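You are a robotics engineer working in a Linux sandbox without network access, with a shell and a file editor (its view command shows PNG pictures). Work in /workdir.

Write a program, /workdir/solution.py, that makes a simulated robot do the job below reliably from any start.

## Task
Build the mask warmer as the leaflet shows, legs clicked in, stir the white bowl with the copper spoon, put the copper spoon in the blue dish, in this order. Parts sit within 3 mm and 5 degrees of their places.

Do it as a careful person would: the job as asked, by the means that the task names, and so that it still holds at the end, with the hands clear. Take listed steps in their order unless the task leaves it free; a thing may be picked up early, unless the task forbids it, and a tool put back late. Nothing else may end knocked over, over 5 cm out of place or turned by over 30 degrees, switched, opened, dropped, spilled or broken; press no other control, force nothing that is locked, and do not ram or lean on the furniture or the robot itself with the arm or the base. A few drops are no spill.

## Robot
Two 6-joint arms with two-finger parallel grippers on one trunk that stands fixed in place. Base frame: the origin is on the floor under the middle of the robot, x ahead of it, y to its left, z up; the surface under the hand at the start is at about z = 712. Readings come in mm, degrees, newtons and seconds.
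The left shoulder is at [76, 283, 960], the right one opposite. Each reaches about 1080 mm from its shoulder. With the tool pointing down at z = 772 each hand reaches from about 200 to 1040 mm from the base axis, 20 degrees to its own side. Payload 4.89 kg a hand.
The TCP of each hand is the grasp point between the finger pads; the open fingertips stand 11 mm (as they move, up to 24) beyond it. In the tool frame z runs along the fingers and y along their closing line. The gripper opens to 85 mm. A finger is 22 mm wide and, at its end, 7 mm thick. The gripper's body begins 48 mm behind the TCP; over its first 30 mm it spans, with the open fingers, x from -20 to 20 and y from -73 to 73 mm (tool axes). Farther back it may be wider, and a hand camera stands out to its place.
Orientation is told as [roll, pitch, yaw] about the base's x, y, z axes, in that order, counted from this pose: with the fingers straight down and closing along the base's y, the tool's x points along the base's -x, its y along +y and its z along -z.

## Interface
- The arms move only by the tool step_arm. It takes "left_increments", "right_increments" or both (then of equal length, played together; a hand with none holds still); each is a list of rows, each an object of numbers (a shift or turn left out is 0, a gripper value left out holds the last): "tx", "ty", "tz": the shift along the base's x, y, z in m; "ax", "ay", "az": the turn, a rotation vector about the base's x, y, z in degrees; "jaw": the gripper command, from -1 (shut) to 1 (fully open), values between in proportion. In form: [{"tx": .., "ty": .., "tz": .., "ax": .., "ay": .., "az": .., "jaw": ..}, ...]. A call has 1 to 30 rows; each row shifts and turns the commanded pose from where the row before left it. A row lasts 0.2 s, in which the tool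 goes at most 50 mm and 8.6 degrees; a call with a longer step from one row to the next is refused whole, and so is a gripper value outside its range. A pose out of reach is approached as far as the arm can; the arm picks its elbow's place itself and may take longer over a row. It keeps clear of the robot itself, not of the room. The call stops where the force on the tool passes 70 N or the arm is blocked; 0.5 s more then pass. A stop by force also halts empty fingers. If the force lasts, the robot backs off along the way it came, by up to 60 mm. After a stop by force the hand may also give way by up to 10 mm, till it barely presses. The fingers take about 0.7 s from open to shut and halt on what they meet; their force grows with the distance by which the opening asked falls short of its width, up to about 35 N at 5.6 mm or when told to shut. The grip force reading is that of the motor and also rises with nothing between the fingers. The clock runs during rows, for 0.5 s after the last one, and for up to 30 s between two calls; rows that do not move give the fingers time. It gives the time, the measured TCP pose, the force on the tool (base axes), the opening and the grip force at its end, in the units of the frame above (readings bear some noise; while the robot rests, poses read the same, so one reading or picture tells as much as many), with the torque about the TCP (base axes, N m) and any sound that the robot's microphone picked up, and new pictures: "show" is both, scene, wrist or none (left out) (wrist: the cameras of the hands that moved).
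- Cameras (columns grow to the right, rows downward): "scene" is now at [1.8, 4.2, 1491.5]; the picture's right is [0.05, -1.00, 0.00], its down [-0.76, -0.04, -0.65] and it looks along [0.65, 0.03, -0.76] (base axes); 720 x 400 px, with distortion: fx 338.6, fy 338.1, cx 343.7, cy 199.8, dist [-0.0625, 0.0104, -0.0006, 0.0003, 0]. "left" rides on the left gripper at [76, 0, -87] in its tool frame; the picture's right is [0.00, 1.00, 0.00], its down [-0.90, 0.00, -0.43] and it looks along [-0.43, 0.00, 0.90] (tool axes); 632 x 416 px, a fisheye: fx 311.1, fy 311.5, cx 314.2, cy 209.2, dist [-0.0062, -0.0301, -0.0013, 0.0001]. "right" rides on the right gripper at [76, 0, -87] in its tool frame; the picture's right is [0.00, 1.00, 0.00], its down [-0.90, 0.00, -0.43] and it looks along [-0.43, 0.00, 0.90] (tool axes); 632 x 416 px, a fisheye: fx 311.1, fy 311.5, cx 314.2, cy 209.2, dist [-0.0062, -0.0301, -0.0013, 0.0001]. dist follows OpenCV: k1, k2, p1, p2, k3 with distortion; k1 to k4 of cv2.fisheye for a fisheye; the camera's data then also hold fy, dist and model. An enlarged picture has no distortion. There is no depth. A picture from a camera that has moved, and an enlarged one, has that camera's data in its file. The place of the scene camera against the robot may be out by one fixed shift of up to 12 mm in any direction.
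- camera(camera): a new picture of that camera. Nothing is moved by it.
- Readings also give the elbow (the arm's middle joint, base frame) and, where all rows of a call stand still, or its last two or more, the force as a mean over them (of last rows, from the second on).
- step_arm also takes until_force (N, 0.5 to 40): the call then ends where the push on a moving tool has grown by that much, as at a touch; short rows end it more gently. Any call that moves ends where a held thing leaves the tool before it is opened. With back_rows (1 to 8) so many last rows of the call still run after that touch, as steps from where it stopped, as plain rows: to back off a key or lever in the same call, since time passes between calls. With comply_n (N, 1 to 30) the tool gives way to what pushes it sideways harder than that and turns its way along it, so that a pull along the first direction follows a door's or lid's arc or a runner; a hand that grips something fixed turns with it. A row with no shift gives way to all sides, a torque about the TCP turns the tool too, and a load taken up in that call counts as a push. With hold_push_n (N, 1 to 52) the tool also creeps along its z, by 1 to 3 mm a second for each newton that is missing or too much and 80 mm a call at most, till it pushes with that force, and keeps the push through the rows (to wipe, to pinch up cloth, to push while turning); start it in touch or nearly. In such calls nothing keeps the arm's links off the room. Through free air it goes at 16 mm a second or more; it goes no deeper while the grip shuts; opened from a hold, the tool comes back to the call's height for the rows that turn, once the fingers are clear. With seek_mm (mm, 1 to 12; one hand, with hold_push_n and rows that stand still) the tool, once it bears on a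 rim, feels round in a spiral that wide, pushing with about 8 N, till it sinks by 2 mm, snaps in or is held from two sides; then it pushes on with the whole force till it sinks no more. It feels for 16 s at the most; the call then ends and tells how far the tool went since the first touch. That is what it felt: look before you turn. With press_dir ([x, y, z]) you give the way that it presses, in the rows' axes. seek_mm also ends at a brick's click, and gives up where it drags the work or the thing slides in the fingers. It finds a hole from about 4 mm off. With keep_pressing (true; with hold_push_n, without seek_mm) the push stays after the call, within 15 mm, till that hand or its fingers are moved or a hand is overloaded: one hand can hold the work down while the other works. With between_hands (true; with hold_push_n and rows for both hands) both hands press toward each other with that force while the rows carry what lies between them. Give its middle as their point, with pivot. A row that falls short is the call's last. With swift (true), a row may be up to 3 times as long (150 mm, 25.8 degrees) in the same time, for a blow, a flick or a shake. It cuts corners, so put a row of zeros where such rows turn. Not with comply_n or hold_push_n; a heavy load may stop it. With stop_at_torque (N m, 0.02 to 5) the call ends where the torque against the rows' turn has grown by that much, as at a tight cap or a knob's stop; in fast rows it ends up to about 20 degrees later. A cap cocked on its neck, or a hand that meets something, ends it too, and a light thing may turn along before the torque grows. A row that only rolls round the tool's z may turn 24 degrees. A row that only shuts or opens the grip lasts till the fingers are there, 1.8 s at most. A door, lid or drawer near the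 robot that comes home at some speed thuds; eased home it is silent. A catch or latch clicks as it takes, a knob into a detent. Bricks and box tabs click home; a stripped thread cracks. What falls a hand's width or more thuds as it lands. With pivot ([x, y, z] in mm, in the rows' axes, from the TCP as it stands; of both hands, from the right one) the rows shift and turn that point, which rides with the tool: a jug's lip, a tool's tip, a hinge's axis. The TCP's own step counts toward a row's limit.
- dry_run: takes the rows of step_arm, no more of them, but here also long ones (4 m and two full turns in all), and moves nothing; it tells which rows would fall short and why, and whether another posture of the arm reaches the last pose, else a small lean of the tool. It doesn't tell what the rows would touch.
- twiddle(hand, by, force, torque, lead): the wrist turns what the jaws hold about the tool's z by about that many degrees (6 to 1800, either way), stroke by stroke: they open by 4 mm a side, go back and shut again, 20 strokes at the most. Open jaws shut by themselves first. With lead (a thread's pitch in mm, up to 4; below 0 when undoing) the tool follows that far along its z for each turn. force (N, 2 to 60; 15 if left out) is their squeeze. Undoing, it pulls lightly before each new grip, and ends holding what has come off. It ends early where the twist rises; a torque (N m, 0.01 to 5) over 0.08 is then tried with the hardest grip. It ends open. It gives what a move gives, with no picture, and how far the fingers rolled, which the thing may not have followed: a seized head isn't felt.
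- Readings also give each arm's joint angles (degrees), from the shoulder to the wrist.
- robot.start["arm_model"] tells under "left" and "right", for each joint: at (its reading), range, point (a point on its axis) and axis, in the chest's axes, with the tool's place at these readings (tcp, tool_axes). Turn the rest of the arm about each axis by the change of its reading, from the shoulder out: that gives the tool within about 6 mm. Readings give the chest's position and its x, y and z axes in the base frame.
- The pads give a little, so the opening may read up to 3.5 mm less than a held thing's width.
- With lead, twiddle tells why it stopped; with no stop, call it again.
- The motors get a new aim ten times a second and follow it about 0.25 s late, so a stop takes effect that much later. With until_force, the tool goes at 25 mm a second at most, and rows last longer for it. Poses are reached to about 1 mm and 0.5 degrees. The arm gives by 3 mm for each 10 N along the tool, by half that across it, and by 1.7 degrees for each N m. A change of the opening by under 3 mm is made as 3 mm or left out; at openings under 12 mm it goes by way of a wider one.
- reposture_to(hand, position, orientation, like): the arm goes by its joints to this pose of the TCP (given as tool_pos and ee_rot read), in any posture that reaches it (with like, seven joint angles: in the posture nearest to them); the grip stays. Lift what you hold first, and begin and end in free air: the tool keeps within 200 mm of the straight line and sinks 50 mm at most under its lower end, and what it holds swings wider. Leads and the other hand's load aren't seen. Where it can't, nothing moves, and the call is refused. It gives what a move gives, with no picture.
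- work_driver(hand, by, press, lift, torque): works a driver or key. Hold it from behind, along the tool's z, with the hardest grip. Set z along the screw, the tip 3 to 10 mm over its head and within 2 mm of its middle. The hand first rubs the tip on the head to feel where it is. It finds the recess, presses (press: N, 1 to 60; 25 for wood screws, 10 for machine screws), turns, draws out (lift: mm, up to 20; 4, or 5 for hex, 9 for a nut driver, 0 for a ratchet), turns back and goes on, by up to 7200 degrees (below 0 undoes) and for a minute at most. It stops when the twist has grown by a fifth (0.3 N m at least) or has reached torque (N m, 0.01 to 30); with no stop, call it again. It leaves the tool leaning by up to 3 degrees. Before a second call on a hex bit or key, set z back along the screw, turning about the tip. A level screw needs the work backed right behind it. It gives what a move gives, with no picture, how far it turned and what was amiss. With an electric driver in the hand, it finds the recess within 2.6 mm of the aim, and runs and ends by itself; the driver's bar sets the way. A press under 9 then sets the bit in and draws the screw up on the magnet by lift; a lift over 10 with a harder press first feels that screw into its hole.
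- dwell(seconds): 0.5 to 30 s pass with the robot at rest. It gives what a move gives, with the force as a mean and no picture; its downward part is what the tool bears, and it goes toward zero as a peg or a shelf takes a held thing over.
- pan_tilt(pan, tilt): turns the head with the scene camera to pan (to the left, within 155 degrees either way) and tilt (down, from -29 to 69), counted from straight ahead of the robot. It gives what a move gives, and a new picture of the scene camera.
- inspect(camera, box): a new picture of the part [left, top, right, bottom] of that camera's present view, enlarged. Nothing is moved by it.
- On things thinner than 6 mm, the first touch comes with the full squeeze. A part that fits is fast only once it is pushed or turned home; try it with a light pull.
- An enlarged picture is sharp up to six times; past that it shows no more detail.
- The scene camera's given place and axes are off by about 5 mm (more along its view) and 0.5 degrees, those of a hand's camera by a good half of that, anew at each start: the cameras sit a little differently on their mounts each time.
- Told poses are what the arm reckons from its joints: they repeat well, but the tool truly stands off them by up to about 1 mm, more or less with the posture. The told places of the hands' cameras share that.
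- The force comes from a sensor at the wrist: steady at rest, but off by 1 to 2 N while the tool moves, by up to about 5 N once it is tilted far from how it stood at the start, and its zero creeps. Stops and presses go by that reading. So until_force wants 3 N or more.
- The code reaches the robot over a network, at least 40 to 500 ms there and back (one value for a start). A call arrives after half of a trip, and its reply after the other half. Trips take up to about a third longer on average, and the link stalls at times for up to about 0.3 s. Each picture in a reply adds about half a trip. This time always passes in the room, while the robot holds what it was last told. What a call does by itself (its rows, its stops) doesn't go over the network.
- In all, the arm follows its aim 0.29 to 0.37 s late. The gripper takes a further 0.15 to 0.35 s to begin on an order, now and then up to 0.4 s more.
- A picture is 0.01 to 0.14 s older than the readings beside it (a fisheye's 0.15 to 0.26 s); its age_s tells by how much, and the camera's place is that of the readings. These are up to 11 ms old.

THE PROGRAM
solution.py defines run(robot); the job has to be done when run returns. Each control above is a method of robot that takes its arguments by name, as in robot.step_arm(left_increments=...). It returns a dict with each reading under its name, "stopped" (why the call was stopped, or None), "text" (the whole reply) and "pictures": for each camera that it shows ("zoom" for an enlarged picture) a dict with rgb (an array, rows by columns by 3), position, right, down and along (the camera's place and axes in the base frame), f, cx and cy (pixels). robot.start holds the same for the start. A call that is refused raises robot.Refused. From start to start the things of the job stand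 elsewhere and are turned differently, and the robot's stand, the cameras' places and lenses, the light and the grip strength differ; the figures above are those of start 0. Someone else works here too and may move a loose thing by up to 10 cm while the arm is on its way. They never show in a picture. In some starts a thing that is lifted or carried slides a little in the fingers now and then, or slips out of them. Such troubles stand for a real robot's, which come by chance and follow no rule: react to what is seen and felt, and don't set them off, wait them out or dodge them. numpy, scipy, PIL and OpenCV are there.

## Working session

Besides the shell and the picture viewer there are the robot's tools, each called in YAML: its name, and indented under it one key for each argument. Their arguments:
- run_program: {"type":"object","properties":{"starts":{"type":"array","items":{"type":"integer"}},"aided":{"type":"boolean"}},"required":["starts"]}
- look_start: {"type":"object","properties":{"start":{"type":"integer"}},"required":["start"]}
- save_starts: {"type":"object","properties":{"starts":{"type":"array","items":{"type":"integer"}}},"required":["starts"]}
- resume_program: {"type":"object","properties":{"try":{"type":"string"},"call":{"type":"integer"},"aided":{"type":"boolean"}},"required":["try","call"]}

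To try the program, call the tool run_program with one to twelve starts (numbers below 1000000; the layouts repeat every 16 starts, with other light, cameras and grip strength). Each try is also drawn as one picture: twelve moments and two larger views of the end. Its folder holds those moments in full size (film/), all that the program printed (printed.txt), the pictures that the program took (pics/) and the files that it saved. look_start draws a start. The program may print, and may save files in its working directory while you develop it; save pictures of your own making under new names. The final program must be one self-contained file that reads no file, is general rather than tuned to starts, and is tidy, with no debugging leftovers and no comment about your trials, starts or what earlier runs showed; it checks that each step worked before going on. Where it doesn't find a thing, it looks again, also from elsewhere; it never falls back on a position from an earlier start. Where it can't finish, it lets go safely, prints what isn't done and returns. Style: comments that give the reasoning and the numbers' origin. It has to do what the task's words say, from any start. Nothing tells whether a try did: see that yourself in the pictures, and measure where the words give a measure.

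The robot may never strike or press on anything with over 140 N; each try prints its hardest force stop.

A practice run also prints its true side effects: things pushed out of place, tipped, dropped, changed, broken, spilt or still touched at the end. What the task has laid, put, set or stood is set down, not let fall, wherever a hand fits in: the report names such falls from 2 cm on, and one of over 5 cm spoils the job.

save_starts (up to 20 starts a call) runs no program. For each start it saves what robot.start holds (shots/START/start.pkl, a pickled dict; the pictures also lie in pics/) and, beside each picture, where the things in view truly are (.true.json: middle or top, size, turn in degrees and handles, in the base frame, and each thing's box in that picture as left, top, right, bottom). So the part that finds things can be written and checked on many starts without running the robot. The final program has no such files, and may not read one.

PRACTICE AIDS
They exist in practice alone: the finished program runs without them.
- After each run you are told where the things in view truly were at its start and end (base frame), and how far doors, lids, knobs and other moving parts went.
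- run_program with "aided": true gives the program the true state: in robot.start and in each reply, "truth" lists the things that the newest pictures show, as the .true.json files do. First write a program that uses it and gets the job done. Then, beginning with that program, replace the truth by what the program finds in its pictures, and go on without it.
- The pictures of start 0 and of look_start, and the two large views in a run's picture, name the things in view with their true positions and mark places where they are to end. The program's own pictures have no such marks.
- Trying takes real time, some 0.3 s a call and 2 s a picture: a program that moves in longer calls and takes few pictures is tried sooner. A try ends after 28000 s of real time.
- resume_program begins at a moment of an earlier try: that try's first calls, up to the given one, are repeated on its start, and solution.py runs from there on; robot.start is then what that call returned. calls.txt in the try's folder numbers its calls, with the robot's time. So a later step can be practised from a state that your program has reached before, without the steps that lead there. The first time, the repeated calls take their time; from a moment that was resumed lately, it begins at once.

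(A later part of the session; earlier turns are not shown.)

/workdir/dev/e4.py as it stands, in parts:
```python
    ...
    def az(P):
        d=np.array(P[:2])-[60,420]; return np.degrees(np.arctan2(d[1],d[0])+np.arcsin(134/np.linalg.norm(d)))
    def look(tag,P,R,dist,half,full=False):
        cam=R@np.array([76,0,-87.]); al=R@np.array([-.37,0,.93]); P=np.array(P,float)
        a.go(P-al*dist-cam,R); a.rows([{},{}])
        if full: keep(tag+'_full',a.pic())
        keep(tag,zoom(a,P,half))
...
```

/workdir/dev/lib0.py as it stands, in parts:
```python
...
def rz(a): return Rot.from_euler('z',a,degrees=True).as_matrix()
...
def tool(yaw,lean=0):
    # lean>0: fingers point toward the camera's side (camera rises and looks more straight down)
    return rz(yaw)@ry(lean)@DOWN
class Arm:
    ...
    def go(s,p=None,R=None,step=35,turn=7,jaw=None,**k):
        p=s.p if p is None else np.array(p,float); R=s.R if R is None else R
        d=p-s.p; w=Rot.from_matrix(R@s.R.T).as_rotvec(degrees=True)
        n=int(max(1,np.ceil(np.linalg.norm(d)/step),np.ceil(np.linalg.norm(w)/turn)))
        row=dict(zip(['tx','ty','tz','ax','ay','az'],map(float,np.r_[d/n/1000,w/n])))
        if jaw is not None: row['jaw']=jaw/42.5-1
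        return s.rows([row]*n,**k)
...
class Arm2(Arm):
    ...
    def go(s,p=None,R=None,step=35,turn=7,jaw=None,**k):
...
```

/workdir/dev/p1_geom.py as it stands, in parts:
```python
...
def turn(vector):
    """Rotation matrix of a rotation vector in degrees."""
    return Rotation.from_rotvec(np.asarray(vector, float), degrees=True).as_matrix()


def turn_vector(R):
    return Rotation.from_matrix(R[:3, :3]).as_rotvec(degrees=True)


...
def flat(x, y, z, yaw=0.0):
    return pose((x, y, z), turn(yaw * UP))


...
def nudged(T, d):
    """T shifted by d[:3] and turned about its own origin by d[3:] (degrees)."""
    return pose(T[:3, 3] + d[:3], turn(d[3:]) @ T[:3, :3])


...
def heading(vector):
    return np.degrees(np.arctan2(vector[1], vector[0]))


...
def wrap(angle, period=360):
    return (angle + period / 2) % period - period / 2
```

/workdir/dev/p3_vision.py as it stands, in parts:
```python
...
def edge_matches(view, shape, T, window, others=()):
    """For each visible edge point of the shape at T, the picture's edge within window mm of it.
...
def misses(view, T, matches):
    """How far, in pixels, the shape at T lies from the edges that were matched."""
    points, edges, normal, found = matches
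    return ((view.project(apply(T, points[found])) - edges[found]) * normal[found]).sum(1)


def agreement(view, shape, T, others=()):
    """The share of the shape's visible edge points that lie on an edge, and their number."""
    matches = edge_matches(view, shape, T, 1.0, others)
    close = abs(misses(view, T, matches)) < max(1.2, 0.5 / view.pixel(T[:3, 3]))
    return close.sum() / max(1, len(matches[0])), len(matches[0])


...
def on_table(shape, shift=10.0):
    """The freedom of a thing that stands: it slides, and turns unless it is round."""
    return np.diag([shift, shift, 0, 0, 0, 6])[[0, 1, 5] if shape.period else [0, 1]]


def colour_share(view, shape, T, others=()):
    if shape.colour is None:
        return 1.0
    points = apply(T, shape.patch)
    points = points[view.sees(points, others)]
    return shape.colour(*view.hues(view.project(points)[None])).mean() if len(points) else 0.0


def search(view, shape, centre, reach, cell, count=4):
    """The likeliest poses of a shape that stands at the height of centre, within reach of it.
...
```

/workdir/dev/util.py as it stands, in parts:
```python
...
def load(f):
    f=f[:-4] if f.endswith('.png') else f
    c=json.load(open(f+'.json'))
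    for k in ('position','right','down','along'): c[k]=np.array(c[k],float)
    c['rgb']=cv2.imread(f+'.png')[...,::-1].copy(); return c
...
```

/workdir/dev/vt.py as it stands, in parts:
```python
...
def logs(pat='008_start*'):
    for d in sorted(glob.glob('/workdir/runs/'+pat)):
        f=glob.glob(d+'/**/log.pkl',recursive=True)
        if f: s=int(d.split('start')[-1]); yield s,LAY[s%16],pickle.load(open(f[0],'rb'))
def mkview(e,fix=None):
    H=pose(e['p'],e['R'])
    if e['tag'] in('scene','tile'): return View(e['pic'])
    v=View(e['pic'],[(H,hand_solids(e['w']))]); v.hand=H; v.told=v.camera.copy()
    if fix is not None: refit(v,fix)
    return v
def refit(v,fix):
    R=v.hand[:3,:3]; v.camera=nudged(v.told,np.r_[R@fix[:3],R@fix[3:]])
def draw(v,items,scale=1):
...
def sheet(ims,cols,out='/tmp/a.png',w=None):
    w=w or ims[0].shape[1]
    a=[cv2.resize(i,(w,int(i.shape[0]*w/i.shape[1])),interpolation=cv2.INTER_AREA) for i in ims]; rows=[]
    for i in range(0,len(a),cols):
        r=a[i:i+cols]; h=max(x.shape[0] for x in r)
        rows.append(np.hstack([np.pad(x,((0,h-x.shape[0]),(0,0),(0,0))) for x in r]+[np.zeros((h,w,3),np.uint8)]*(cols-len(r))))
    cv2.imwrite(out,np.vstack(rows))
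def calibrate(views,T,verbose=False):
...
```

```bash
cd /workdir/dev; cat vt.py; cat /tmp/m.py; cat lib0.py; cat e4.py; cat kin.py
```

```text
import pickle,glob,json,time
for f in ('p1_geom','p2_shapes','p3_vision'): exec(open(f'/workdir/dev/{f}.py').read())
LAY=json.load(open('/workdir/dev/layouts.json'))
def logs(pat='008_start*'):
    for d in sorted(glob.glob('/workdir/runs/'+pat)):
        f=glob.glob(d+'/**/log.pkl',recursive=True)
        if f: s=int(d.split('start')[-1]); yield s,LAY[s%16],pickle.load(open(f[0],'rb'))
def mkview(e,fix=None):
    H=pose(e['p'],e['R'])
    if e['tag'] in('scene','tile'): return View(e['pic'])
    v=View(e['pic'],[(H,hand_solids(e['w']))]); v.hand=H; v.told=v.camera.copy()
    if fix is not None: refit(v,fix)
    return v
def refit(v,fix):
    R=v.hand[:3,:3]; v.camera=nudged(v.told,np.r_[R@fix[:3],R@fix[3:]])
def draw(v,items,scale=1):
    im=cv2.resize(np.uint8(v.rgb)[...,::-1],None,fx=scale,fy=scale,interpolation=cv2.INTER_CUBIC).copy()
    for sh,T,*o in items:
        o=o[0] if o else ()
        m=edge_matches(v,sh,T,1.0,o)
        if not len(m[0]): continue
        px=v.project(apply(T,m[0])); ok=m[3]&(abs(((px-m[1])*m[2]).sum(1))<max(1.2,.5/v.pixel(T[:3,3])))
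        for p,k in zip(px,ok): cv2.circle(im,tuple(np.int32(((p+.5)*scale-.5)*4)),4,(0,255,0) if k else (255,0,255),-1,cv2.LINE_AA,2)
    return im
def sheet(ims,cols,out='/tmp/a.png',w=None):
    w=w or ims[0].shape[1]
    a=[cv2.resize(i,(w,int(i.shape[0]*w/i.shape[1])),interpolation=cv2.INTER_AREA) for i in ims]; rows=[]
    for i in range(0,len(a),cols):
        r=a[i:i+cols]; h=max(x.shape[0] for x in r)
        rows.append(np.hstack([np.pad(x,((0,h-x.shape[0]),(0,0),(0,0))) for x in r]+[np.zeros((h,w,3),np.uint8)]*(cols-len(r))))
    cv2.imwrite(out,np.vstack(rows))
def calibrate(views,T,verbose=False):
    sig=np.array([2,2,2,.25,.25,.25]); x=np.zeros(10); fr=np.diag([10,10,2,0,0,3.])[[0,1,2,5]]
    def state(x):
        for v in views: refit(v,x[:6]*sig)
        return nudged(T,x[6:]@fr)
    own=[fit([v],BASE,search(v,BASE,T[:3,3],15,1.5,1)[0][1],np.diag([10,10,3,.4,.4,3])) for v in views]
    ms=[edge_matches(v,BASE,t,1) for v,t in zip(views,own)]
    own=[t if abs(wrap(heading(t[:,0])-heading(T[:,0])))<45 else t for t in own]
    ms=[(m[0]@turn(90*round(wrap(heading(t[:,0])-heading(T[:,0]))/90)*UP).T,*m[1:]) for m,t in zip(ms,own)]
    def res(x):
        t=state(x); return np.concatenate([misses(v,t,m)/1.5 for v,m in zip(views,ms)]+[x*2])
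    x=least_squares(res,x,loss='soft_l1').x; t=state(x)
    if verbose: print('  fix',(x[:6]*sig).round(2),'base',t[:3,3].round(2),round(heading(t[:,0]),2),'rms',[round(float(np.median(abs(misses(v,t,m)))),2) for v,m in zip(views,ms)],[round(agreement(v,BASE,o)[0],2) for v,o in zip(views,own)])
    return x[:6]*sig,t
exec(open('/workdir/dev/vt.py').read())
ims=[];fixes={}
for s,L,log in logs():
    vs=[mkview(e) for e in log if e['tag']=='cal']
    t0=time.time(); fix,T=calibrate(vs,flat(*L['base'][:2],712,L['base'][2]),True); fixes[s]=fix
    print(s,L['base'],round(time.time()-t0,1))
    for name,sh in (('cup',CUP),('candle',CANDLE),('plate',PLATE),('bowl',BOWL),('spoon',SPOON),('dish',DISH),('legs',BLOCK)):
        v=mkview([e for e in log if e['tag']==name][0],fix); l=L['block' if name=='legs' else name]
        t0=time.time(); c=search(v,sh,np.r_[l[:2],712],30,1.25,2); t1=time.time()
        T=fit([v],sh,c[0][1],on_table(sh))
        print('   ',name,[round(x[0],2) for x in c],(T[:2,3]-l[:2]).round(1),round(wrap(heading(T[:,0])-l[2],sh.period),1) if sh.period else '',np.round(agreement(v,sh,T),2),round(colour_share(v,sh,T),2),round(t1-t0,1),round(time.time()-t1,1))
        if s==22 and name!='legs': ims.append(draw(v,[(sh,T)]))
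pickle.dump(fixes,open('/workdir/dev/fixes.pkl','wb'))
sheet(ims,3)
import numpy as np, cv2, pickle, time
from scipy.spatial.transform import Rotation as Rot
DOWN=np.diag([-1.,1,-1])
def rz(a): return Rot.from_euler('z',a,degrees=True).as_matrix()
def ry(a): return Rot.from_euler('y',a,degrees=True).as_matrix()
def rx(a): return Rot.from_euler('x',a,degrees=True).as_matrix()
def tool(yaw,lean=0):
    # lean>0: fingers point toward the camera's side (camera rises and looks more straight down)
    return rz(yaw)@ry(lean)@DOWN
class Arm:
    def __init__(s,robot,hand='left',r=None):
        s.robot=robot; s.h=hand; s.r=r or robot.start
    @property
    def p(s): return np.array(s.r[s.h+'_tool_pos'],float)
    @property
    def R(s): return Rot.from_euler('xyz',s.r[s.h+'_ee_rot'],degrees=True).as_matrix()@DOWN
    @property
    def F(s): return np.array(s.r[s.h+'_ft_force'],float)
    @property
    def w(s): return s.r[s.h+'_grip_width']
    def say(s,tag=''):
        r=s.r;h=s.h
        extra=[l for l in r['text'].split('\n') if not l.startswith(('left','right','time_s','chest','head pan')) and 'truth' not in l[:8]]
        print(f"{tag} t={r['time_s']} p={r[h+'_tool_pos']} rot={r[h+'_ee_rot']} F={r[h+'_ft_force']} T={r[h+'_torque']} w={s.w} g={r[h+'_grip_force']} {[e[:60]+'..'+e[-70:] if len(e)>135 and e.startswith('stopped in') else e for e in extra]}")
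    def rows(s,rows,**k):
        for i in range(0,len(rows),30):
            s.r=s.robot.step_arm(**{s.h+'_increments':rows[i:i+30]},**k)
        return s.r
    def go(s,p=None,R=None,step=35,turn=7,jaw=None,**k):
        p=s.p if p is None else np.array(p,float); R=s.R if R is None else R
        d=p-s.p; w=Rot.from_matrix(R@s.R.T).as_rotvec(degrees=True)
        n=int(max(1,np.ceil(np.linalg.norm(d)/step),np.ceil(np.linalg.norm(w)/turn)))
        row=dict(zip(['tx','ty','tz','ax','ay','az'],map(float,np.r_[d/n/1000,w/n])))
        if jaw is not None: row['jaw']=jaw/42.5-1
        return s.rows([row]*n,**k)
    def jaw(s,w): return s.rows([{'jaw':w/42.5-1}])
    def pic(s,box=None,cam=None):
        cam=cam or s.h
        if box is None: r=s.robot.camera(camera=cam); c=r['pictures'][cam]
        else: r=s.robot.inspect(camera=cam,box=[int(b) for b in box]); c=r['pictures']['zoom']
        s.truth=r.get('truth')
        return c
def project(c,P):
    Q=(np.asarray(P,float)-c['position'])@np.array([c['right'],c['down'],c['along']]).T
    x,y,z=Q[...,0],Q[...,1],Q[...,2]
    m=c.get('model')
    if m=='fisheye':
        r=np.hypot(x,y)+1e-9; t=np.arctan2(r,z); k=c['dist']
        td=t*(1+k[0]*t**2+k[1]*t**4+k[2]*t**6+k[3]*t**8); a,b=x/r*td,y/r*td
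    else:
        a,b=x/z,y/z
        if m=='radial':
            k1,k2,p1,p2,k3=c['dist']; r2=a*a+b*b; g=1+k1*r2+k2*r2**2+k3*r2**3
            a,b=a*g+2*p1*a*b+p2*(r2+2*a*a),b*g+p1*(r2+2*b*b)+2*p2*a*b
    return np.stack([c['f']*a+c['cx'],c.get('fy',c['f'])*b+c['cy']],-1)
def settle(a,p,R,n=3,**k):
    a.go(p,R,**k)
    for i in range(n):
        e=np.linalg.norm(a.p-p); w=Rot.from_matrix(R@a.R.T).magnitude()*57.3
        if e<0.3 and w<0.2: break
        a.go(p,R)
def zoom(a,P,half,cam=None):
    cam=cam or a.h
    if cam=='scene': c=a.scene
    else:
        c=dict(a.robot.start['pictures'][cam]); R=a.R
        c['position']=a.p+R@[76.4,0,-87.4]; c['right']=R@[0,1,0]; c['down']=R@[-.9028,0,-.43]; c['along']=R@[-.43,0,.9028]
    u=project(c,P); h=half*c['f']/np.linalg.norm(np.array(P)-c['position'])
    H,W=c['rgb'].shape[:2]; h=min(h,H/2-1); u=np.clip(u,[h,h],[W-h,H-h])
    return a.pic([u[0]-h,u[1]-h,u[0]+h,u[1]+h],cam)
class Arm2(Arm):
    def __init__(s,*a,**k):
        super().__init__(*a,**k); s.cp=s.p; s.cR=s.R
    def go(s,p=None,R=None,step=35,turn=7,jaw=None,**k):
        p=s.cp if p is None else np.array(p,float); R=s.cR if R is None else R
        d=p-s.cp; w=Rot.from_matrix(R@s.cR.T).as_rotvec(degrees=True)
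        n=int(max(1,np.ceil(np.linalg.norm(d)/step),np.ceil(np.linalg.norm(w)/turn)))
        row=dict(zip(['tx','ty','tz','ax','ay','az'],map(float,np.r_[d/n/1000,w/n])))
        if jaw is not None: row['jaw']=jaw/42.5-1
        s.rows([row]*n,**k)
        if s.r['stopped']:
            f=np.clip((s.p-s.cp)@d/max(d@d,1e-9),0,1); s.cR=Rot.from_rotvec(w*f,degrees=True).as_matrix()@s.cR; s.cp=s.cp+f*d
        else: s.cp,s.cR=p,R
    def by(s,dz,**k): s.go(s.cp+[0,0,dz],**k)
    def still(s,t): s.rows([{},{},{}]); s.say(t)
Z=np.array([0,0,1.])
LAY=[{'base': [768.0, -4.0, -135.0], 'cup': [580.0, -33.0, 127.0], 'candle': [462.0, -5.0, 83.0], 'plate': [963.0, 151.0, 45.0], 'bowl': [645.0, -150.0, -42.0], 'spoon': [648.0, 102.0, 61.0], 'dish': [537.0, -240.0, -39.0], 'leaflet': [995.0, -173.0, -120.0], 'block': [831.0, 291.0, -159.0]}, {'base': [803.0, 31.0, -135.0], 'cup': [525.0, 36.0, 102.0], 'candle': [658.0, 188.0, -63.0], 'plate': [999.0, 140.0, 133.0], 'bowl': [614.0, -35.0, -48.0], 'spoon': [737.0, 166.0, 45.0], 'dish': [555.0, -188.0, -41.0], 'leaflet': [961.0, -188.0, -140.0], 'block': [865.0, 348.5, -137.0]}, {'base': [662, -110, -135], 'cup': [446.0, -98.0, 139.0], 'candle': [384.0, -167.0, -36.0], 'plate': [898.0, 80.0, 164.0], 'bowl': [536.0, -250.0, -60.0], 'spoon': [533.0, 0.0, 87.0], 'dish': [372, -305, -40], 'leaflet': [766.0, -386.0, -142.0], 'block': [709.25, 128.0, -151.0]}, {'base': [803, -40, -135], 'cup': [593.0, -43.0, 33.0], 'candle': [599.0, 66.0, -105.0], 'plate': [967.0, 117.0, 62.0], 'bowl': [664.0, -142.0, 40.0], 'spoon': [715.0, 69.0, 37.0], 'dish': [539.0, -254.0, -34.0], 'leaflet': None, 'block': [838.0, 240.0, -136.0]}, {'base': [733.0, 31.0, -135.0], 'cup': [501.0, -40.0, -76.0], 'candle': [463.0, 25.0, 66.0], 'plate': [920.0, 146.0, -4.0], 'bowl':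 [621.0, -111.0, 25.0], 'spoon': [611.0, 161.0, -120.0], 'dish': [490.0, -185.0, -42.0], 'leaflet': None, 'block': [822.0, 329.5, -147.0]}, {'base': [626.0, -4.0, -135.0], 'cup': [396.0, -48.0, 104.0], 'candle': [502.0, 161.0, 141.0], 'plate': [808.0, 85.0, -137.0], 'bowl': [537.0, -183.0, 62.0], 'spoon': [557.0, 87.0, 44.0], 'dish': [386.0, -249.0, -41.0], 'leaflet': [857.0, -153.0, -136.0], 'block': [749.5, 288.0, -115.0]}, {'base': [662.0, -40.0, -135.0], 'cup': [394.0, -53.0, -57.0], 'candle': [433.0, 25.0, 4.0], 'plate': [803.0, 92.0, -146.0], 'bowl': [547.0, -179.0, 115.0], 'spoon': [578.0, 76.0, 41.0], 'dish': [367.0, -253.0, -43.0], 'leaflet': [783.0, -269.0, -129.0], 'block': [728.25, 234.5, -121.0]}, {'base': [697, -4, -135], 'cup': [435.0, -36.0, -125.0], 'candle': [483.0, 76.0, 111.0], 'plate': [874.0, 86.0, 122.0], 'bowl': [595.0, -152.0, -1.0], 'spoon': [631.0, 128.0, 58.0], 'dish': [370.0, -168.0, -34.0], 'leaflet': None, 'block': [796.5, 265.5, -125.0]}, {'base': [768, -4, -135], 'cup': [549.0, -94.0, 27.0], 'candle': [464.0, -51.0, 40.0], 'plate': [997.0, 149.0, 74.0], 'bowl': [685.0, -172.0, 158.0], 'spoon': [627.0, 135.0, 41.0], 'dish': [553.0, -272.0, -52.0], 'leaflet': None, 'block': [875.25, 238.5, -128.0]}, {'base': [627, -75, -135], 'cup': [364.0, -101.0, 2.0], 'candle': [446.0, -68.0, -54.0], 'plate': [820.0, 42.0, -73.0], 'bowl': [545.0, -258.0, 34.0], 'spoon': [515.0, 52.0, 64.0], 'dish': [324, -249, -38], 'leaflet': None, 'block': [714.25, 176.5, -126.0]}, {'base': [697.0, -146.0, -135.0], 'cup': [508.0, -147.0, -2.0], 'candle': [447.0, -203.0, 143.0], 'plate': [829.0, 1.0, 165.0], 'bowl': [581.0, -288.0, 46.0], 'spoon': [589.0, -28.0, 41.0], 'dish': [435.0, -330.0, -41.0], 'leaflet': [831.0, -346.0, -128.0], 'block': [757.0, 161.5, -121.0]},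 {'base': [768, -4, -135], 'cup': [701.0, 138.0, 115.0], 'candle': [605.0, -158.0, 97.0], 'plate': [1019.0, 162.0, -64.0], 'bowl': [717.0, -220.0, -47.0], 'spoon': [572.0, -8.0, -143.0], 'dish': [488.0, -209.0, -43.0], 'leaflet': None, 'block': [821.25, 227.0, -142.0]}, {'base': [768, 67, -135], 'cup': [538.0, 78.0, 156.0], 'candle': [586.0, -28.0, -114.0], 'plate': [965.0, 187.0, -45.0], 'bowl': [685.0, -110.0, 173.0], 'spoon': [668.0, 204.0, -110.0], 'dish': [486.0, -115.0, -47.0], 'leaflet': None, 'block': [877.5, 332.5, -117.0]}, {'base': [768.0, -75.0, -135.0], 'cup': [586.0, -27.0, -84.0], 'candle': [579.0, -226.0, -135.0], 'plate': [957.0, 68.0, -103.0], 'bowl': [702.0, -264.0, -30.0], 'spoon': [684.0, 79.0, 176.0], 'dish': [495.0, -288.0, -52.0], 'leaflet': [978.0, -299.0, -140.0], 'block': [839.0, 220.0, -115.0]}, {'base': [803, -40, -135], 'cup': [606.0, 62.0, 113.0], 'candle': [457.0, -58.0, 109.0], 'plate': [994.0, 86.0, 140.0], 'bowl': [657.0, -145.0, -30.0], 'spoon': [704.0, 61.0, 46.0], 'dish': [553.0, -244.0, -41.0], 'leaflet': [899.0, -267.0, -138.0], 'block': [865.75, 254.75, -112.0]}, {'base': [697.0, -4.0, -135.0], 'cup': [489.0, 11.0, -105.0], 'candle': [463.0, -78.0, 138.0], 'plate': [902.0, 134.0, -153.0], 'bowl': [596.0, -160.0, -44.0], 'spoon': [597.0, 102.0, -132.0], 'dish': [421.0, -207.0, -54.0], 'leaflet': [877.0, -260.0, -128.0], 'block': [793.0, 228.0, -128.0]}]
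def run(robot):
    a=Arm2(robot); sc=a.scene=robot.start['pictures']['scene']; log=[]; known={}
    def keep(tag,c):
        for t in a.truth or []:
            if 'centre' in t and 'size' in t and t['name']!='brass leg': known[t['name']]=t
        log.append(dict(tag=tag,pic=c,truth=a.truth,p=a.p,R=a.R,w=a.w))
    b=Arm2(robot,'right'); b.go([330,-620,1150],tool(-30)); a.r=b.r
    a.go([450,540,1150]); a.rows([{},{}])
    keep('scene',a.pic(cam='scene'))
    u=project(sc,np.array([[x,y,712] for x in (270,700,1150) for y in (-520,0,560)]))
    lo=np.clip(u.min(0),0,[720,400]); hi=np.clip(u.max(0),0,[720,400]); m=(lo+hi)/2
    for xs in ((lo[0],m[0]),(m[0],hi[0])):
        for ys in ((lo[1],m[1]),(m[1],hi[1])):
            keep('tile',a.pic([xs[0],ys[0],xs[1],ys[1]],'scene'))
    L=min(LAY,key=lambda L:sum(np.hypot(*(np.array(L[k][:2])-known[n]['centre'][:2])) for k,n in (('plate','warming plate'),('cup','red candle cup'),('bowl','white bowl'))))
    def az(P):
        d=np.array(P[:2])-[60,420]; return np.degrees(np.arctan2(d[1],d[0])+np.arcsin(134/np.linalg.norm(d)))
    def look(tag,P,R,dist,half,full=False):
        cam=R@np.array([76,0,-87.]); al=R@np.array([-.37,0,.93]); P=np.array(P,float)
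        a.go(P-al*dist-cam,R); a.rows([{},{}])
        if full: keep(tag+'_full',a.pic())
        keep(tag,zoom(a,P,half))
    c=lambda n,z:np.r_[L[n.split()[-1]][:2],z]
    B=c('warmer base',732); y=az(B)
    a.go([600,150,980],tool(y))
    out=Rot.from_rotvec(rz(y)@[0,-10,0],degrees=True).as_matrix()
    look('cal',B,out@tool(y-90),250,115)
    look('cal',B,out@tool(y),330,115,True)
    look('cal',B,out@tool(y+90),250,115)
    look('cal',B,out@tool(y+160),250,115)
    a.go(None,tool(y+70))
    P=c('leg block',790); look('legs',P,tool(az(P),-12),200,110,True)
    P=c('warming plate',720); look('plate',P,tool(az(P),-22),300,125,True)
    P=c('copper spoon',720); look('spoon',P,tool(az(P)),280,110,True)
    P=c('red candle cup',742); look('cup',P,tool(az(P)),220,60)
    P=c('beeswax candle',748); look('candle',P,tool(az(P)),220,60)
    P=c('white bowl',776); look('bowl',P,tool(az(P),-12),230,95,True)
    P=c('blue dish',726); look('dish',P,tool(az(P),-12),280,130)
    pickle.dump(log,open('log.pkl','wb'))
import numpy as np,pickle
from scipy.spatial.transform import Rotation as Rot
from scipy.optimize import least_squares
from lib0 import *
d=pickle.load(open('/workdir/shots/0/start.pkl','rb'))
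def fk(m,q):
    R=np.eye(3);t=np.zeros(3);pts=[]
    for a,p,q0,qq in zip(m['axis'],m['point'],m['at'],q):
        a=np.array(a);p=np.array(p)
        pts.append(R@p+t)
        if not a.any(): continue
        Q=Rot.from_rotvec(a/np.linalg.norm(a)*np.radians(qq-q0)).as_matrix()
        t=t+R@(p-Q@p);R=R@Q
    return R@np.array(m['tcp'])+t+[0,0,960],R@np.array(m['tool_axes']).T,np.array(pts)+[0,0,960]
if __name__=='__main__':
    for h in ('left','right'):
        m=d['arm_model'][h]
        print(fk(m,[0,0,0,90,90,90,0]))
    for s in range(6):
        e=pickle.load(open(f'/workdir/shots/{s}/start.pkl','rb'))
        for h in ('left','right'):
            R=Rot.from_euler('xyz',e[h+'_ee_rot'],degrees=True).as_matrix()@DOWN
            c=e['pictures'][h]
            print(s,h,(R.T@(c['position']-np.array(e[h+'_tool_pos']))).round(1),(R.T@c['along']).round(4),(R.T@c['right']).round(4),c['f'],c['fy'],c['cx'],c['cy'],c['dist'])
        c=e['pictures']['scene'];print(c['position'],c['f'],c['cx'],c['cy'],c['rgb'].shape)
```

View /workdir/start0/pics/000_scene.png

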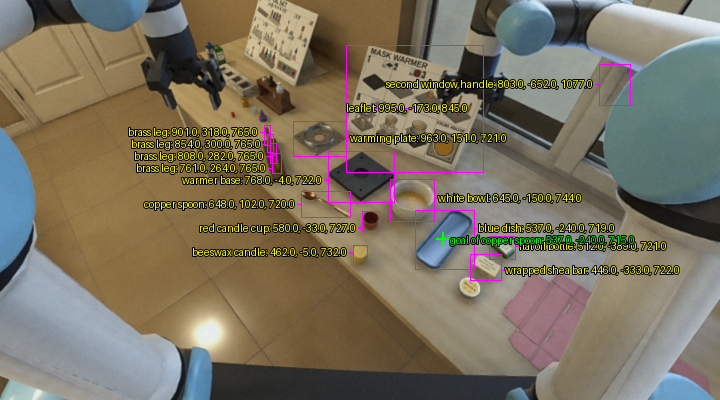

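```bash
cd /workdir/dev; cat > /tmp/m1.py <<'E'
exec(open('/workdir/dev/vt.py').read())
ims=[]
for s,L,log in logs('008_start22'):
    vs=[mkview(e) for e in log if e['tag']=='cal']
    T=flat(*L['base'][:2],712,L['base'][2])
    for v in vs:
        t=fit([v],BASE,search(v,BASE,T[:3,3],15,1.5,1)[0][1],np.diag([10,10,3,.4,.4,3]))
        print(t[:3,3].round(1),agreement(v,BASE,t),v.picture['f'],v.camera[:3,3].round())
        ims.append(draw(v,[(BASE,t)]))
sheet(ims,2)
E
python /tmp/m1.py
```

```text
[662.3 -39.2 718.2] (np.float64(0.9431818181818182), 352) 562.9 [667.  61. 960.]
[660.4 -37.5 718.1] (np.float64(1.0), 355) 812.1 [ 506.   38. 1012.]
[658.7 -39.9 717.9] (np.float64(0.9830985915492958), 355) 565.6 [ 581. -104.  960.]
[660.5 -41.5 718.4] (np.float64(0.9746478873239437), 355) 558.0 [686. -91. 975.]
```

View /tmp/a.png

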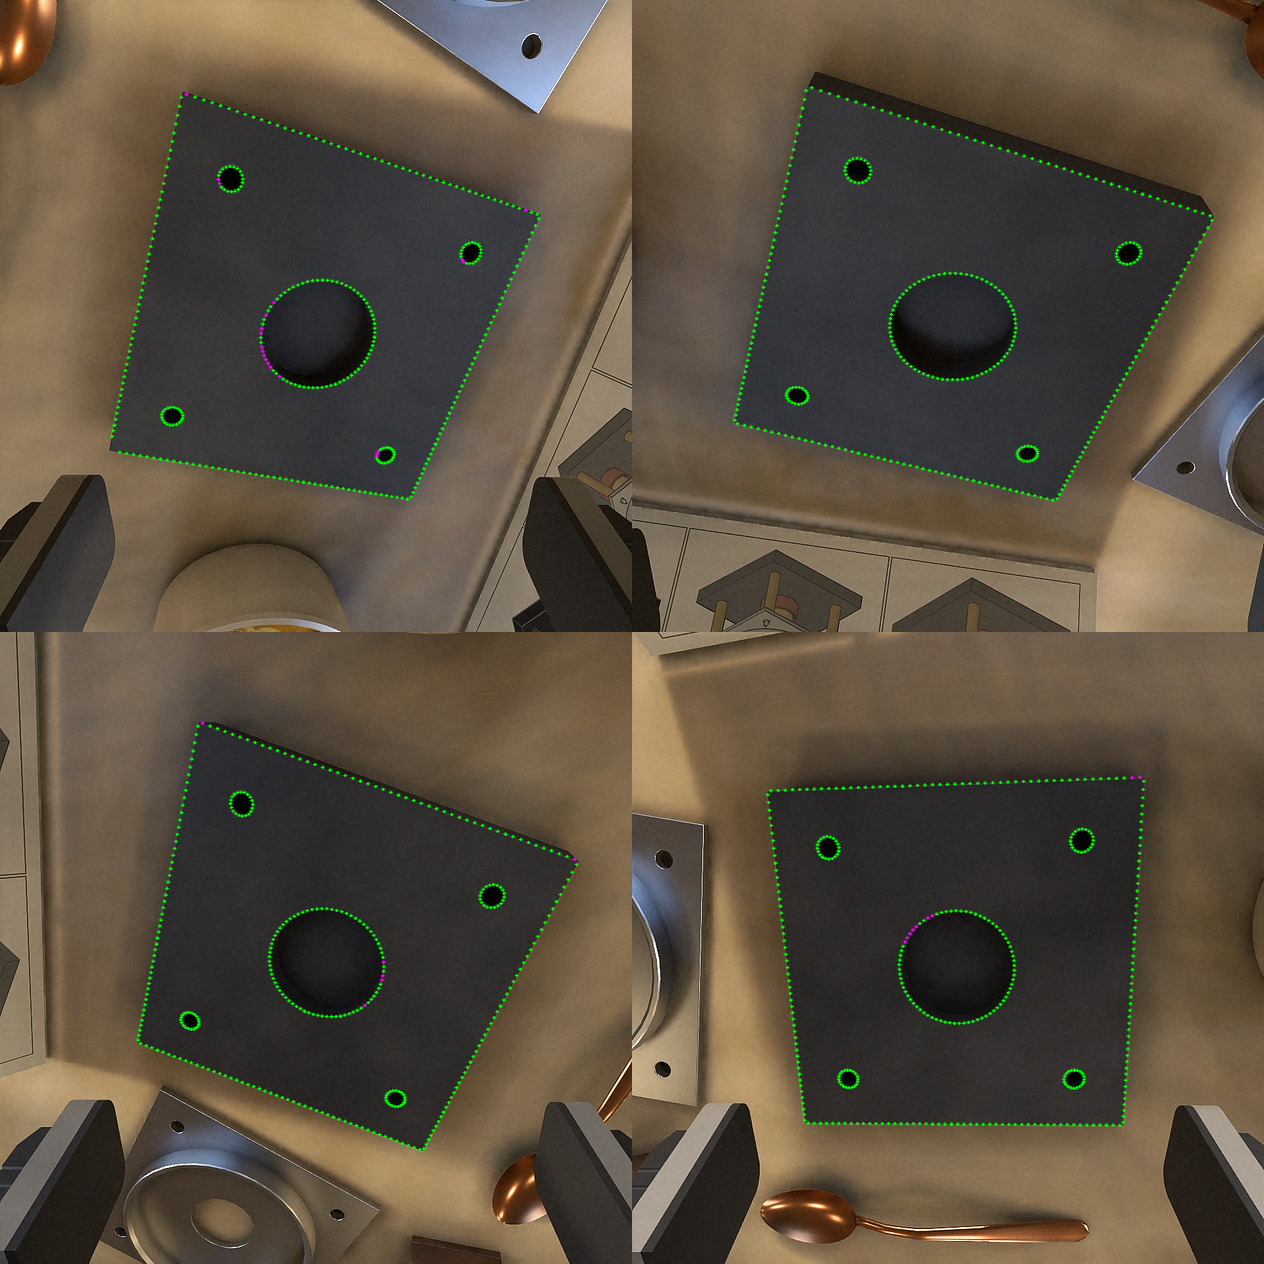

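```bash
cd /workdir/dev; python - <<'E'
s=open('vt.py').read()
i=s.index('def calibrate')
s=s[:i]+'''def calibrate(views,T,verbose=False,zs=0.3,use=None):
    sig=np.array([2,2,5,.3,.3,.3]); x=np.zeros(10); fr=np.diag([10,10,zs,0,0,3.])[[0,1,2,5]]
    def state(x):
        for v in views: refit(v,x[:6]*sig)
        return nudged(T,x[6:]@fr)
    for v in views: refit(v,np.zeros(6))
    own=[fit([v],BASE,search(v,BASE,T[:3,3],15,1.5,1)[0][1],np.diag([10,10,6,.4,.4,3]),windows=(6,4,2,1,1)) for v in views]
    ms=[edge_matches(v,BASE,t,1) for v,t in zip(views,own)]
    ms=[(m[0]@turn(90*round(wrap(heading(t[:,0])-heading(T[:,0]))/90)*UP).T,*m[1:]) for m,t in zip(ms,own)]
    def res(x):
        t=state(x); return np.concatenate([misses(v,t,m)/8 for v,m in zip(views,ms)]+[x])
    x=least_squares(res,x,loss='soft_l1').x; t=state(x)
    if verbose:
        print('  fix',(x[:6]*sig).round(2),'base',t[:3,3].round(2),round(heading(t[:,0]),2),'rms',[round(float(np.median(abs(misses(v,t,m)))),2) for v,m in zip(views,ms)],[round(float(agreement(v,BASE,o)[0]),2) for v,o in zip(views,own)])
        for v in views:
            o=fit([v],BASE,t,np.diag([10,10,6,.4,.4,3])); print('      ',(o[:3,3]-t[:3,3]).round(2),turn_vector(o@inv(t)).round(2),round(float(agreement(v,BASE,o)[0]),2))
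    return x[:6]*sig,t
'''
open('vt.py','w').write(s)
E
cat > /tmp/m1.py <<'E'
exec(open('/workdir/dev/vt.py').read())
fixes={}
for s,L,log in logs():
    vs=[mkview(e) for e in log if e['tag']=='cal']
    print(s,L['base'])
    fix,T=calibrate(vs,flat(*L['base'][:2],712,L['base'][2]),True); fixes[s]=fix
pickle.dump(fixes,open('/workdir/dev/fixes.pkl','wb'))
E
python /tmp/m1.py
```

```text
16 [768.0, -4.0, -135.0]
  fix [-1.88 -1.24 -0.81 -0.01 -0.1  -0.04] base [767.84  -4.02 712.  ] -134.96 rms [0.55, 0.42, 0.31, 0.3] [0.45, 0.33, 0.42, 0.2]
       [ 0.1  -0.03 -0.34] [ 0.11  0.17 -0.1 ] 0.97
       [-0.13  0.02  0.23] [0.3  0.16 0.06] 1.0
       [-0.19 -0.12  0.35] [-0.07  0.12  0.  ] 0.98
       [-0.09  0.1   0.05] [-0.08 -0.14 -0.  ] 0.97
18 [662, -110, -135]
  fix [ 1.8   4.16  3.99  0.09 -0.05  0.01] base [ 661.55 -110.25  712.01] -134.9 rms [0.5, 0.45, 0.27, 0.2] [0.12, 0.05, 0.11, 0.27]
       [-0.17  0.2   0.11] [ 0.27 -0.24  0.03] 0.93
       [0.   0.2  0.02] [0.24 0.17 0.01] 1.0
       [-0.01 -0.08  0.32] [-0.05  0.11 -0.01] 0.97
       [-0.06 -0.08  0.05] [ 0.03 -0.06  0.  ] 0.98
21 [626.0, -4.0, -135.0]
  fix [ 0.4  -0.67  4.34 -0.    0.17 -0.04] base [627.06  -4.1  712.01] -135.1 rms [0.44, 0.3, 0.22, 0.21] [0.36, 0.21, 0.37, 0.25]
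       [0.04 0.28 0.17] [ 0.21 -0.1   0.  ] 1.0
       [-0.1   0.    0.27] [0.16 0.1  0.04] 1.0
       [-0.03  0.07 -0.06] [-0.09  0.05 -0.01] 0.99
       [-0.01 -0.09  0.08] [-0.08 -0.08 -0.01] 1.0
22 [662.0, -40.0, -135.0]
  fix [-1.09 -0.53  6.17  0.22 -0.01 -0.01] base [661.59 -40.11 712.01] -135.19 rms [0.55, 0.46, 0.43, 0.45] [0.42, 0.28, 0.47, 0.37]
       [-0.06  0.13 -0.02] [ 0.13 -0.28  0.  ] 0.96
       [-0.02  0.08  0.16] [0.35 0.1  0.04] 1.0
       [-0.2   0.05  0.05] [ 0.04 -0.02  0.02] 0.98
       [ 0.19 -0.05  0.28] [-0.03 -0.1  -0.  ] 0.97
27 [768, -4, -135]
  fix [-2.27 -0.49 -1.99 -0.16 -0.13 -0.12] base [768.3   -4.53 711.99] -135.41 rms [0.58, 0.47, 0.33, 0.38] [0.29, 0.21, 0.1, 0.32]
       [ 0.21  0.05 -0.12] [ 0.12  0.21 -0.04] 0.94
       [-0.11 -0.06  0.1 ] [0.34 0.02 0.07] 0.99
       [-0.16  0.01  0.09] [0.04 0.08 0.03] 0.97
       [-0.05  0.14  0.04] [0.05 0.06 0.  ] 0.99
29 [768.0, -75.0, -135.0]
  fix [-1.87 -2.22  7.25  0.17  0.17  0.02] base [768.75 -74.88 712.02] -134.96 rms [0.45, 0.36, 0.41, 0.45] [0.25, 0.15, 0.34, 0.24]
       [-0.05 -0.   -0.19] [-0.01 -0.24  0.01] 0.9
       [-0.05  0.06  0.28] [0.13 0.06 0.01] 0.99
       [-0.16 -0.   -0.1 ] [ 0.08 -0.11  0.02] 0.98
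       [0.14 0.13 0.07] [ 0.05 -0.11 -0.01] 0.96
```

```bash
cd /workdir/dev; cat > /tmp/m.py <<'E'
exec(open('/workdir/dev/vt.py').read())
ims=[];fixes=pickle.load(open('/workdir/dev/fixes.pkl','rb'))
for s,L,log in logs():
    fix=fixes[s]; print(s)
    for name,sh in (('cup',CUP),('candle',CANDLE),('plate',PLATE),('bowl',BOWL),('spoon',SPOON),('dish',DISH),('legs',BLOCK)):
        v=mkview([e for e in log if e['tag']==name][0],fix); l=L['block' if name=='legs' else name]
        t0=time.time(); c=search(v,sh,np.r_[l[:2],712],30,1.25,2); t1=time.time()
        T=fit([v],sh,c[0][1],on_table(sh))
        print('   ',name,[round(x[0],2) for x in c],(T[:2,3]-l[:2]).round(1),round(wrap(heading(T[:,0])-l[2],sh.period),1) if sh.period else '',np.round(agreement(v,sh,T),2),round(colour_share(v,sh,T),2),round(t1-t0,1),round(time.time()-t1,1))
        if s==22 and name!='legs': ims.append(draw(v,[(sh,T)]))
sheet(ims,3)
E
python /tmp/m.py
```

```text
16
    cup [0.62, 0.33] [ 0.4 -0.2]  [  1. 199.] 0.76 0.0 0.0
    candle [0.44, 0.28] [ 1.3 -1.5]  [  0.7 119. ] 0.42 0.0 0.0
    plate [0.69, 0.33] [ 1.  -0.8] 0.1 [  0.62 491.  ] 1.0 0.4 0.0
    bowl [0.7, 0.45] [ 0.3 -0.7]  [  0.57 223.  ] 1.0 0.0 0.0
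    spoon [0.56, 0.42] [2.2 4.6] -3.6 [  0.43 124.  ] 0.94 2.3 0.0
    dish [0.88, 0.83] [-2.4 -0.3] 0.2 [  0.95 176.  ] 1.0 0.6 0.0
    legs [0.5, 0.39] [-0.4 -0. ] 0.4 [  0.89 168.  ] 0.58 0.6 0.0
18
    cup [0.62, 0.36] [-0.  -0.2]  [  0.98 199.  ] 0.78 0.0 0.0
    candle [0.71, 0.32] [ 1.2 -1.9]  [  0.62 120.  ] 1.0 0.0 0.0
    plate [0.69, 0.31] [ 0.7 -0.4] -0.0 [  0.64 489.  ] 1.0 0.4 0.0
    bowl [0.7, 0.41] [ 0.1 -0.8]  [  0.56 228.  ] 1.0 0.0 0.0
    spoon [0.47, 0.36] [0.2 1.9] -0.1 [  0.68 124.  ] 0.49 2.4 0.0
    dish [0.87, 0.75] [-1.3  1.8] 1.4 [  0.72 176.  ] 1.0 0.6 0.0
    legs [0.5, 0.44] [-0.4  0.3] -0.2 [  0.93 168.  ] 0.89 0.6 0.0
21
    cup [0.6, 0.31] [ 1.1 -0.3]  [  1. 200.] 0.69 0.0 0.0
    candle [0.79, 0.42] [ 1.8 -0.7]  [  0.62 120.  ] 1.0 0.0 0.0
    plate [0.68, 0.31] [ 0.7 -0.2] -0.2 [  0.66 488.  ] 1.0 0.3 0.0
    bowl [0.69, 0.45] [ 0.9 -0.6]  [  0.56 228.  ] 1.0 0.0 0.0
    spoon [0.58, 0.47] [1.8 0.6] -2.4 [  0.59 124.  ] 0.49 2.4 0.0
    dish [0.88, 0.76] [-0.4  1.5] -0.3 [  0.9 176. ] 1.0 0.6 0.0
    legs [0.53, 0.39] [0.4 0.6] 0.0 [  0.91 168.  ] 1.0 0.6 0.0
22
    cup [0.63, 0.28] [-0.5  0.4]  [  0.99 199.  ] 0.75 0.0 0.0
    candle [0.75, 0.4] [ 0.8 -2.2]  [  0.71 119.  ] 1.0 0.0 0.0
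    plate [0.68, 0.33] [ 0.6 -1.3] 0.4 [  0.61 491.  ] 1.0 0.4 0.0
    bowl [0.69, 0.46] [-0.  -1.4]  [  0.54 225.  ] 1.0 0.0 0.0
    spoon [0.66, 0.55] [1.3 0.9] -0.6 [  0.77 124.  ] 0.82 2.4 0.0
    dish [0.89, 0.81] [-2.1  0.8] -0.5 [  0.93 176.  ] 1.0 0.7 0.0
    legs [0.45, 0.33] [-0.4 -0.3] 0.1 [  0.93 168.  ] 0.92 0.6 0.0
27
    cup [0.63, 0.26] [ 0.5 -0.7]  [  0.99 199.  ] 0.81 0.0 0.0
    candle [0.24, 0.23] [ 1.6 -2.4]  [  0.72 120.  ] 0.0 0.0 0.0
    plate [0.67, 0.27] [ 0.7 -1.2] -0.7 [  0.62 491.  ] 1.0 0.4 0.0
    bowl [0.63, 0.43] [ 0.9 -0.9]  [  0.61 220.  ] 1.0 0.0 0.0
    spoon [0.64, 0.45] [-0.5 -0.7] -0.1 [  0.6 124. ] 0.76 2.3 0.0
    dish [0.9, 0.85] [-2.1  0.3] -0.1 [  0.84 176.  ] 1.0 0.6 0.0
    legs [0.5, 0.42] [ 0.4 -0.6] -0.7 [  0.92 168.  ] 0.89 0.6 0.0
29
    cup [0.62, 0.35] [0.4 0.6]  [  0.99 199.  ] 0.75 0.0 0.0
    candle [0.19, 0.17] [ 0.8 -1. ]  [  0.61 120.  ] 0.0 0.0 0.0
    plate [0.68, 0.34] [ 2.2 -0.2] 0.5 [  0.62 487.  ] 1.0 0.4 0.0
    bowl [0.68, 0.48] [ 0.2 -0. ]  [  0.53 225.  ] 1.0 0.0 0.0
    spoon [0.66, 0.5] [-1.   0.1] 0.2 [  0.65 124.  ] 0.82 2.3 0.0
    dish [0.78, 0.68] [-0.9  0.9] 0.5 [  0.89 176.  ] 0.81 0.6 0.0
    legs [0.42, 0.36] [-4.9  3.2] -0.2 [  0.74 168.  ] 0.77 0.6 0.0
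```

View /tmp/a.png

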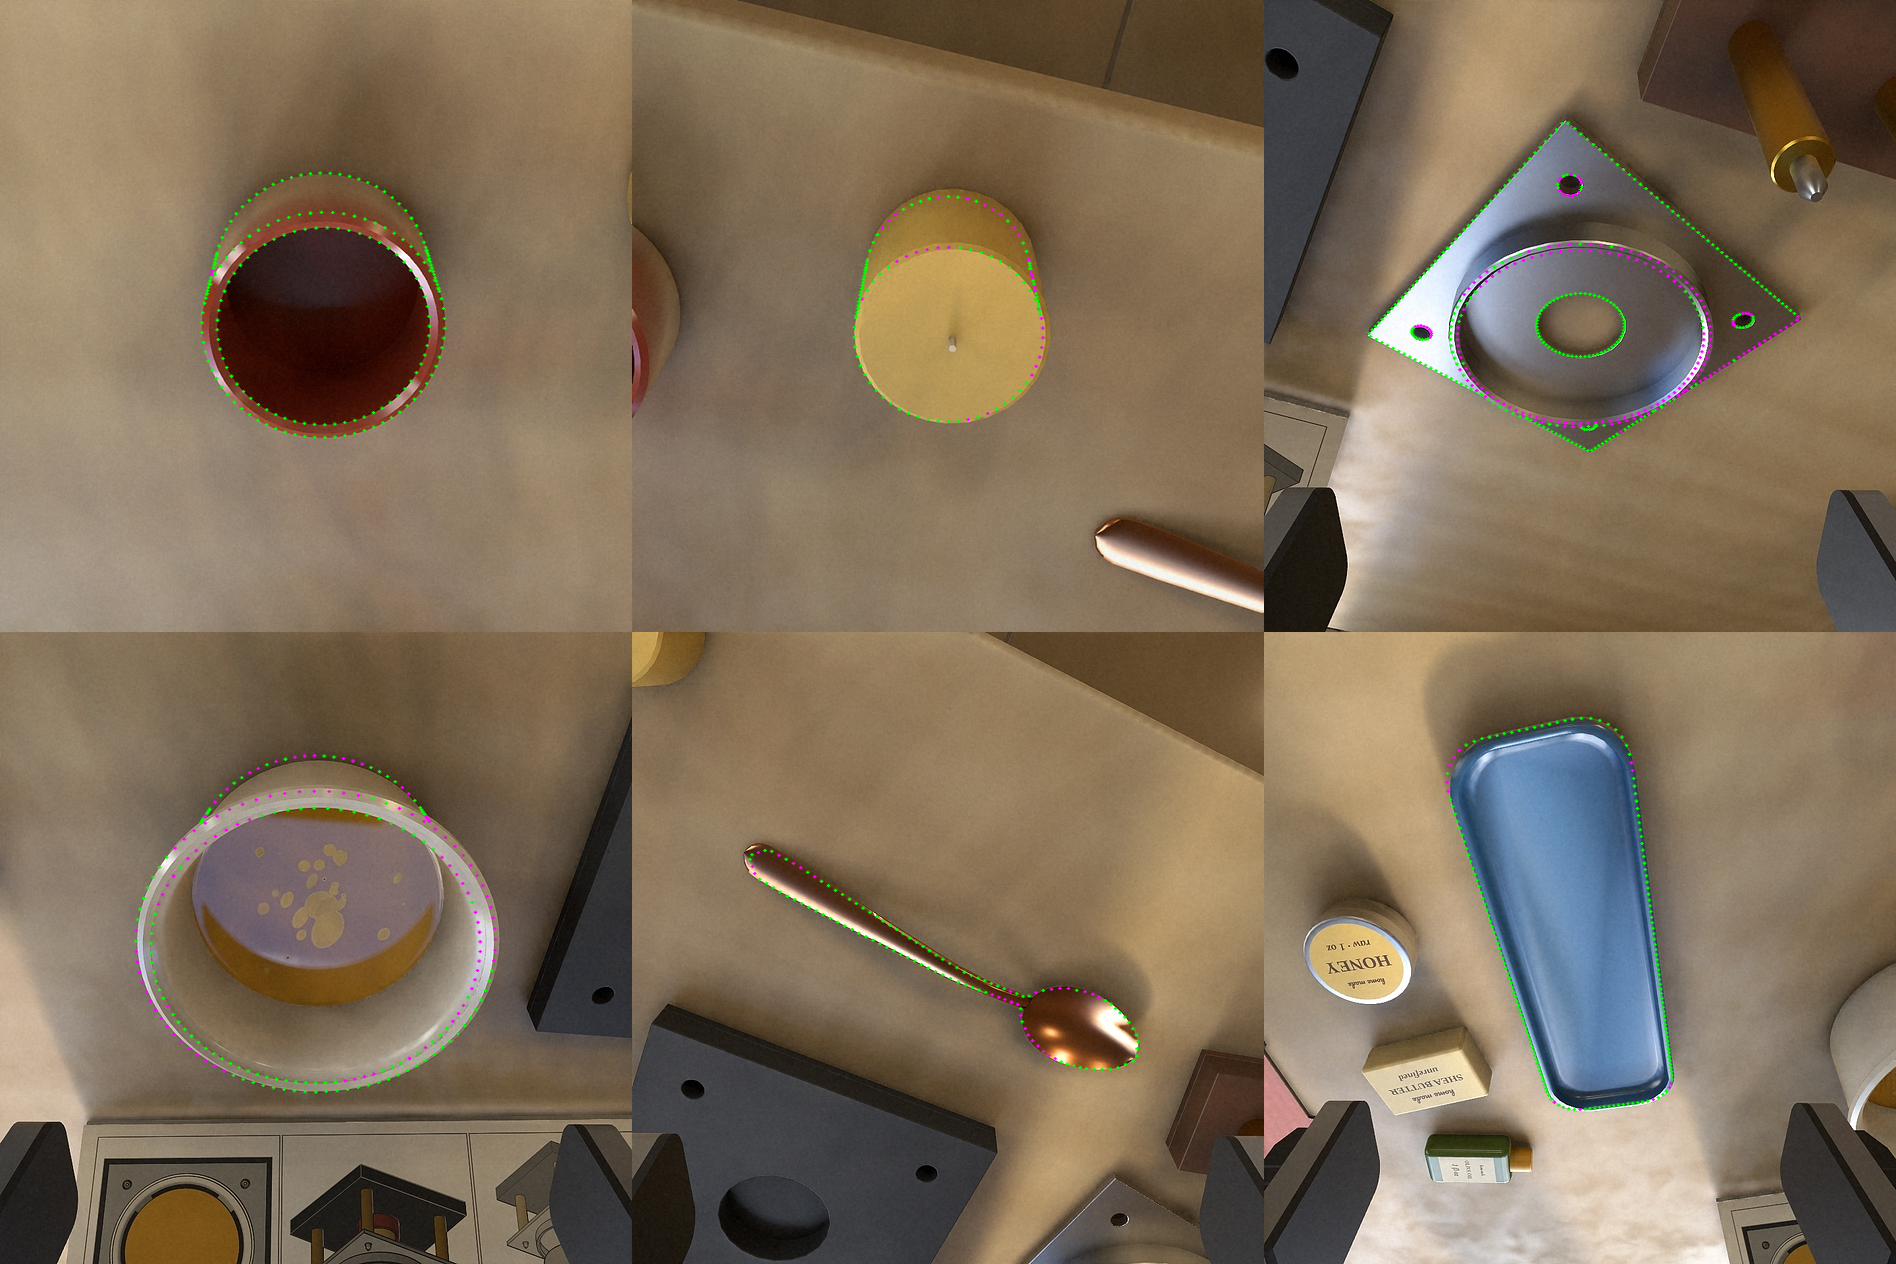

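```bash
cd /workdir/dev; python - <<'E'
s=open('e4.py').read()
i=s.index("    a.go(None,tool(y+70))")
s=s[:i]+'''    a.go(None,tool(y+70))
    def around(tag,P,dist,half,lean,offs):
        y=az(P); out=Rot.from_rotvec(rz(y)@[0,-lean,0],degrees=True).as_matrix()
        for o in offs: look(tag,P,out@tool(y+o),dist,half)
    around('legs',c('leg block',770),230,110,5,(90,0,-90))
    around('plate',c('warming plate',720),260,110,10,(-90,0,90,150))
    around('spoon',c('copper spoon',720),240,100,0,(150,60,-30,-120))
    around('candle',c('beeswax candle',735),190,45,0,(-120,0,120))
    around('bowl',c('white bowl',750),230,90,5,(120,0,-120))
    around('dish',c('blue dish',720),260,125,5,(-100,0,100))
    pickle.dump(log,open('log.pkl','wb'))
'''
open('e5.py','w').write(s)
E
cat lib0.py e5.py > ../solution.py
```

```text
(no output)
```

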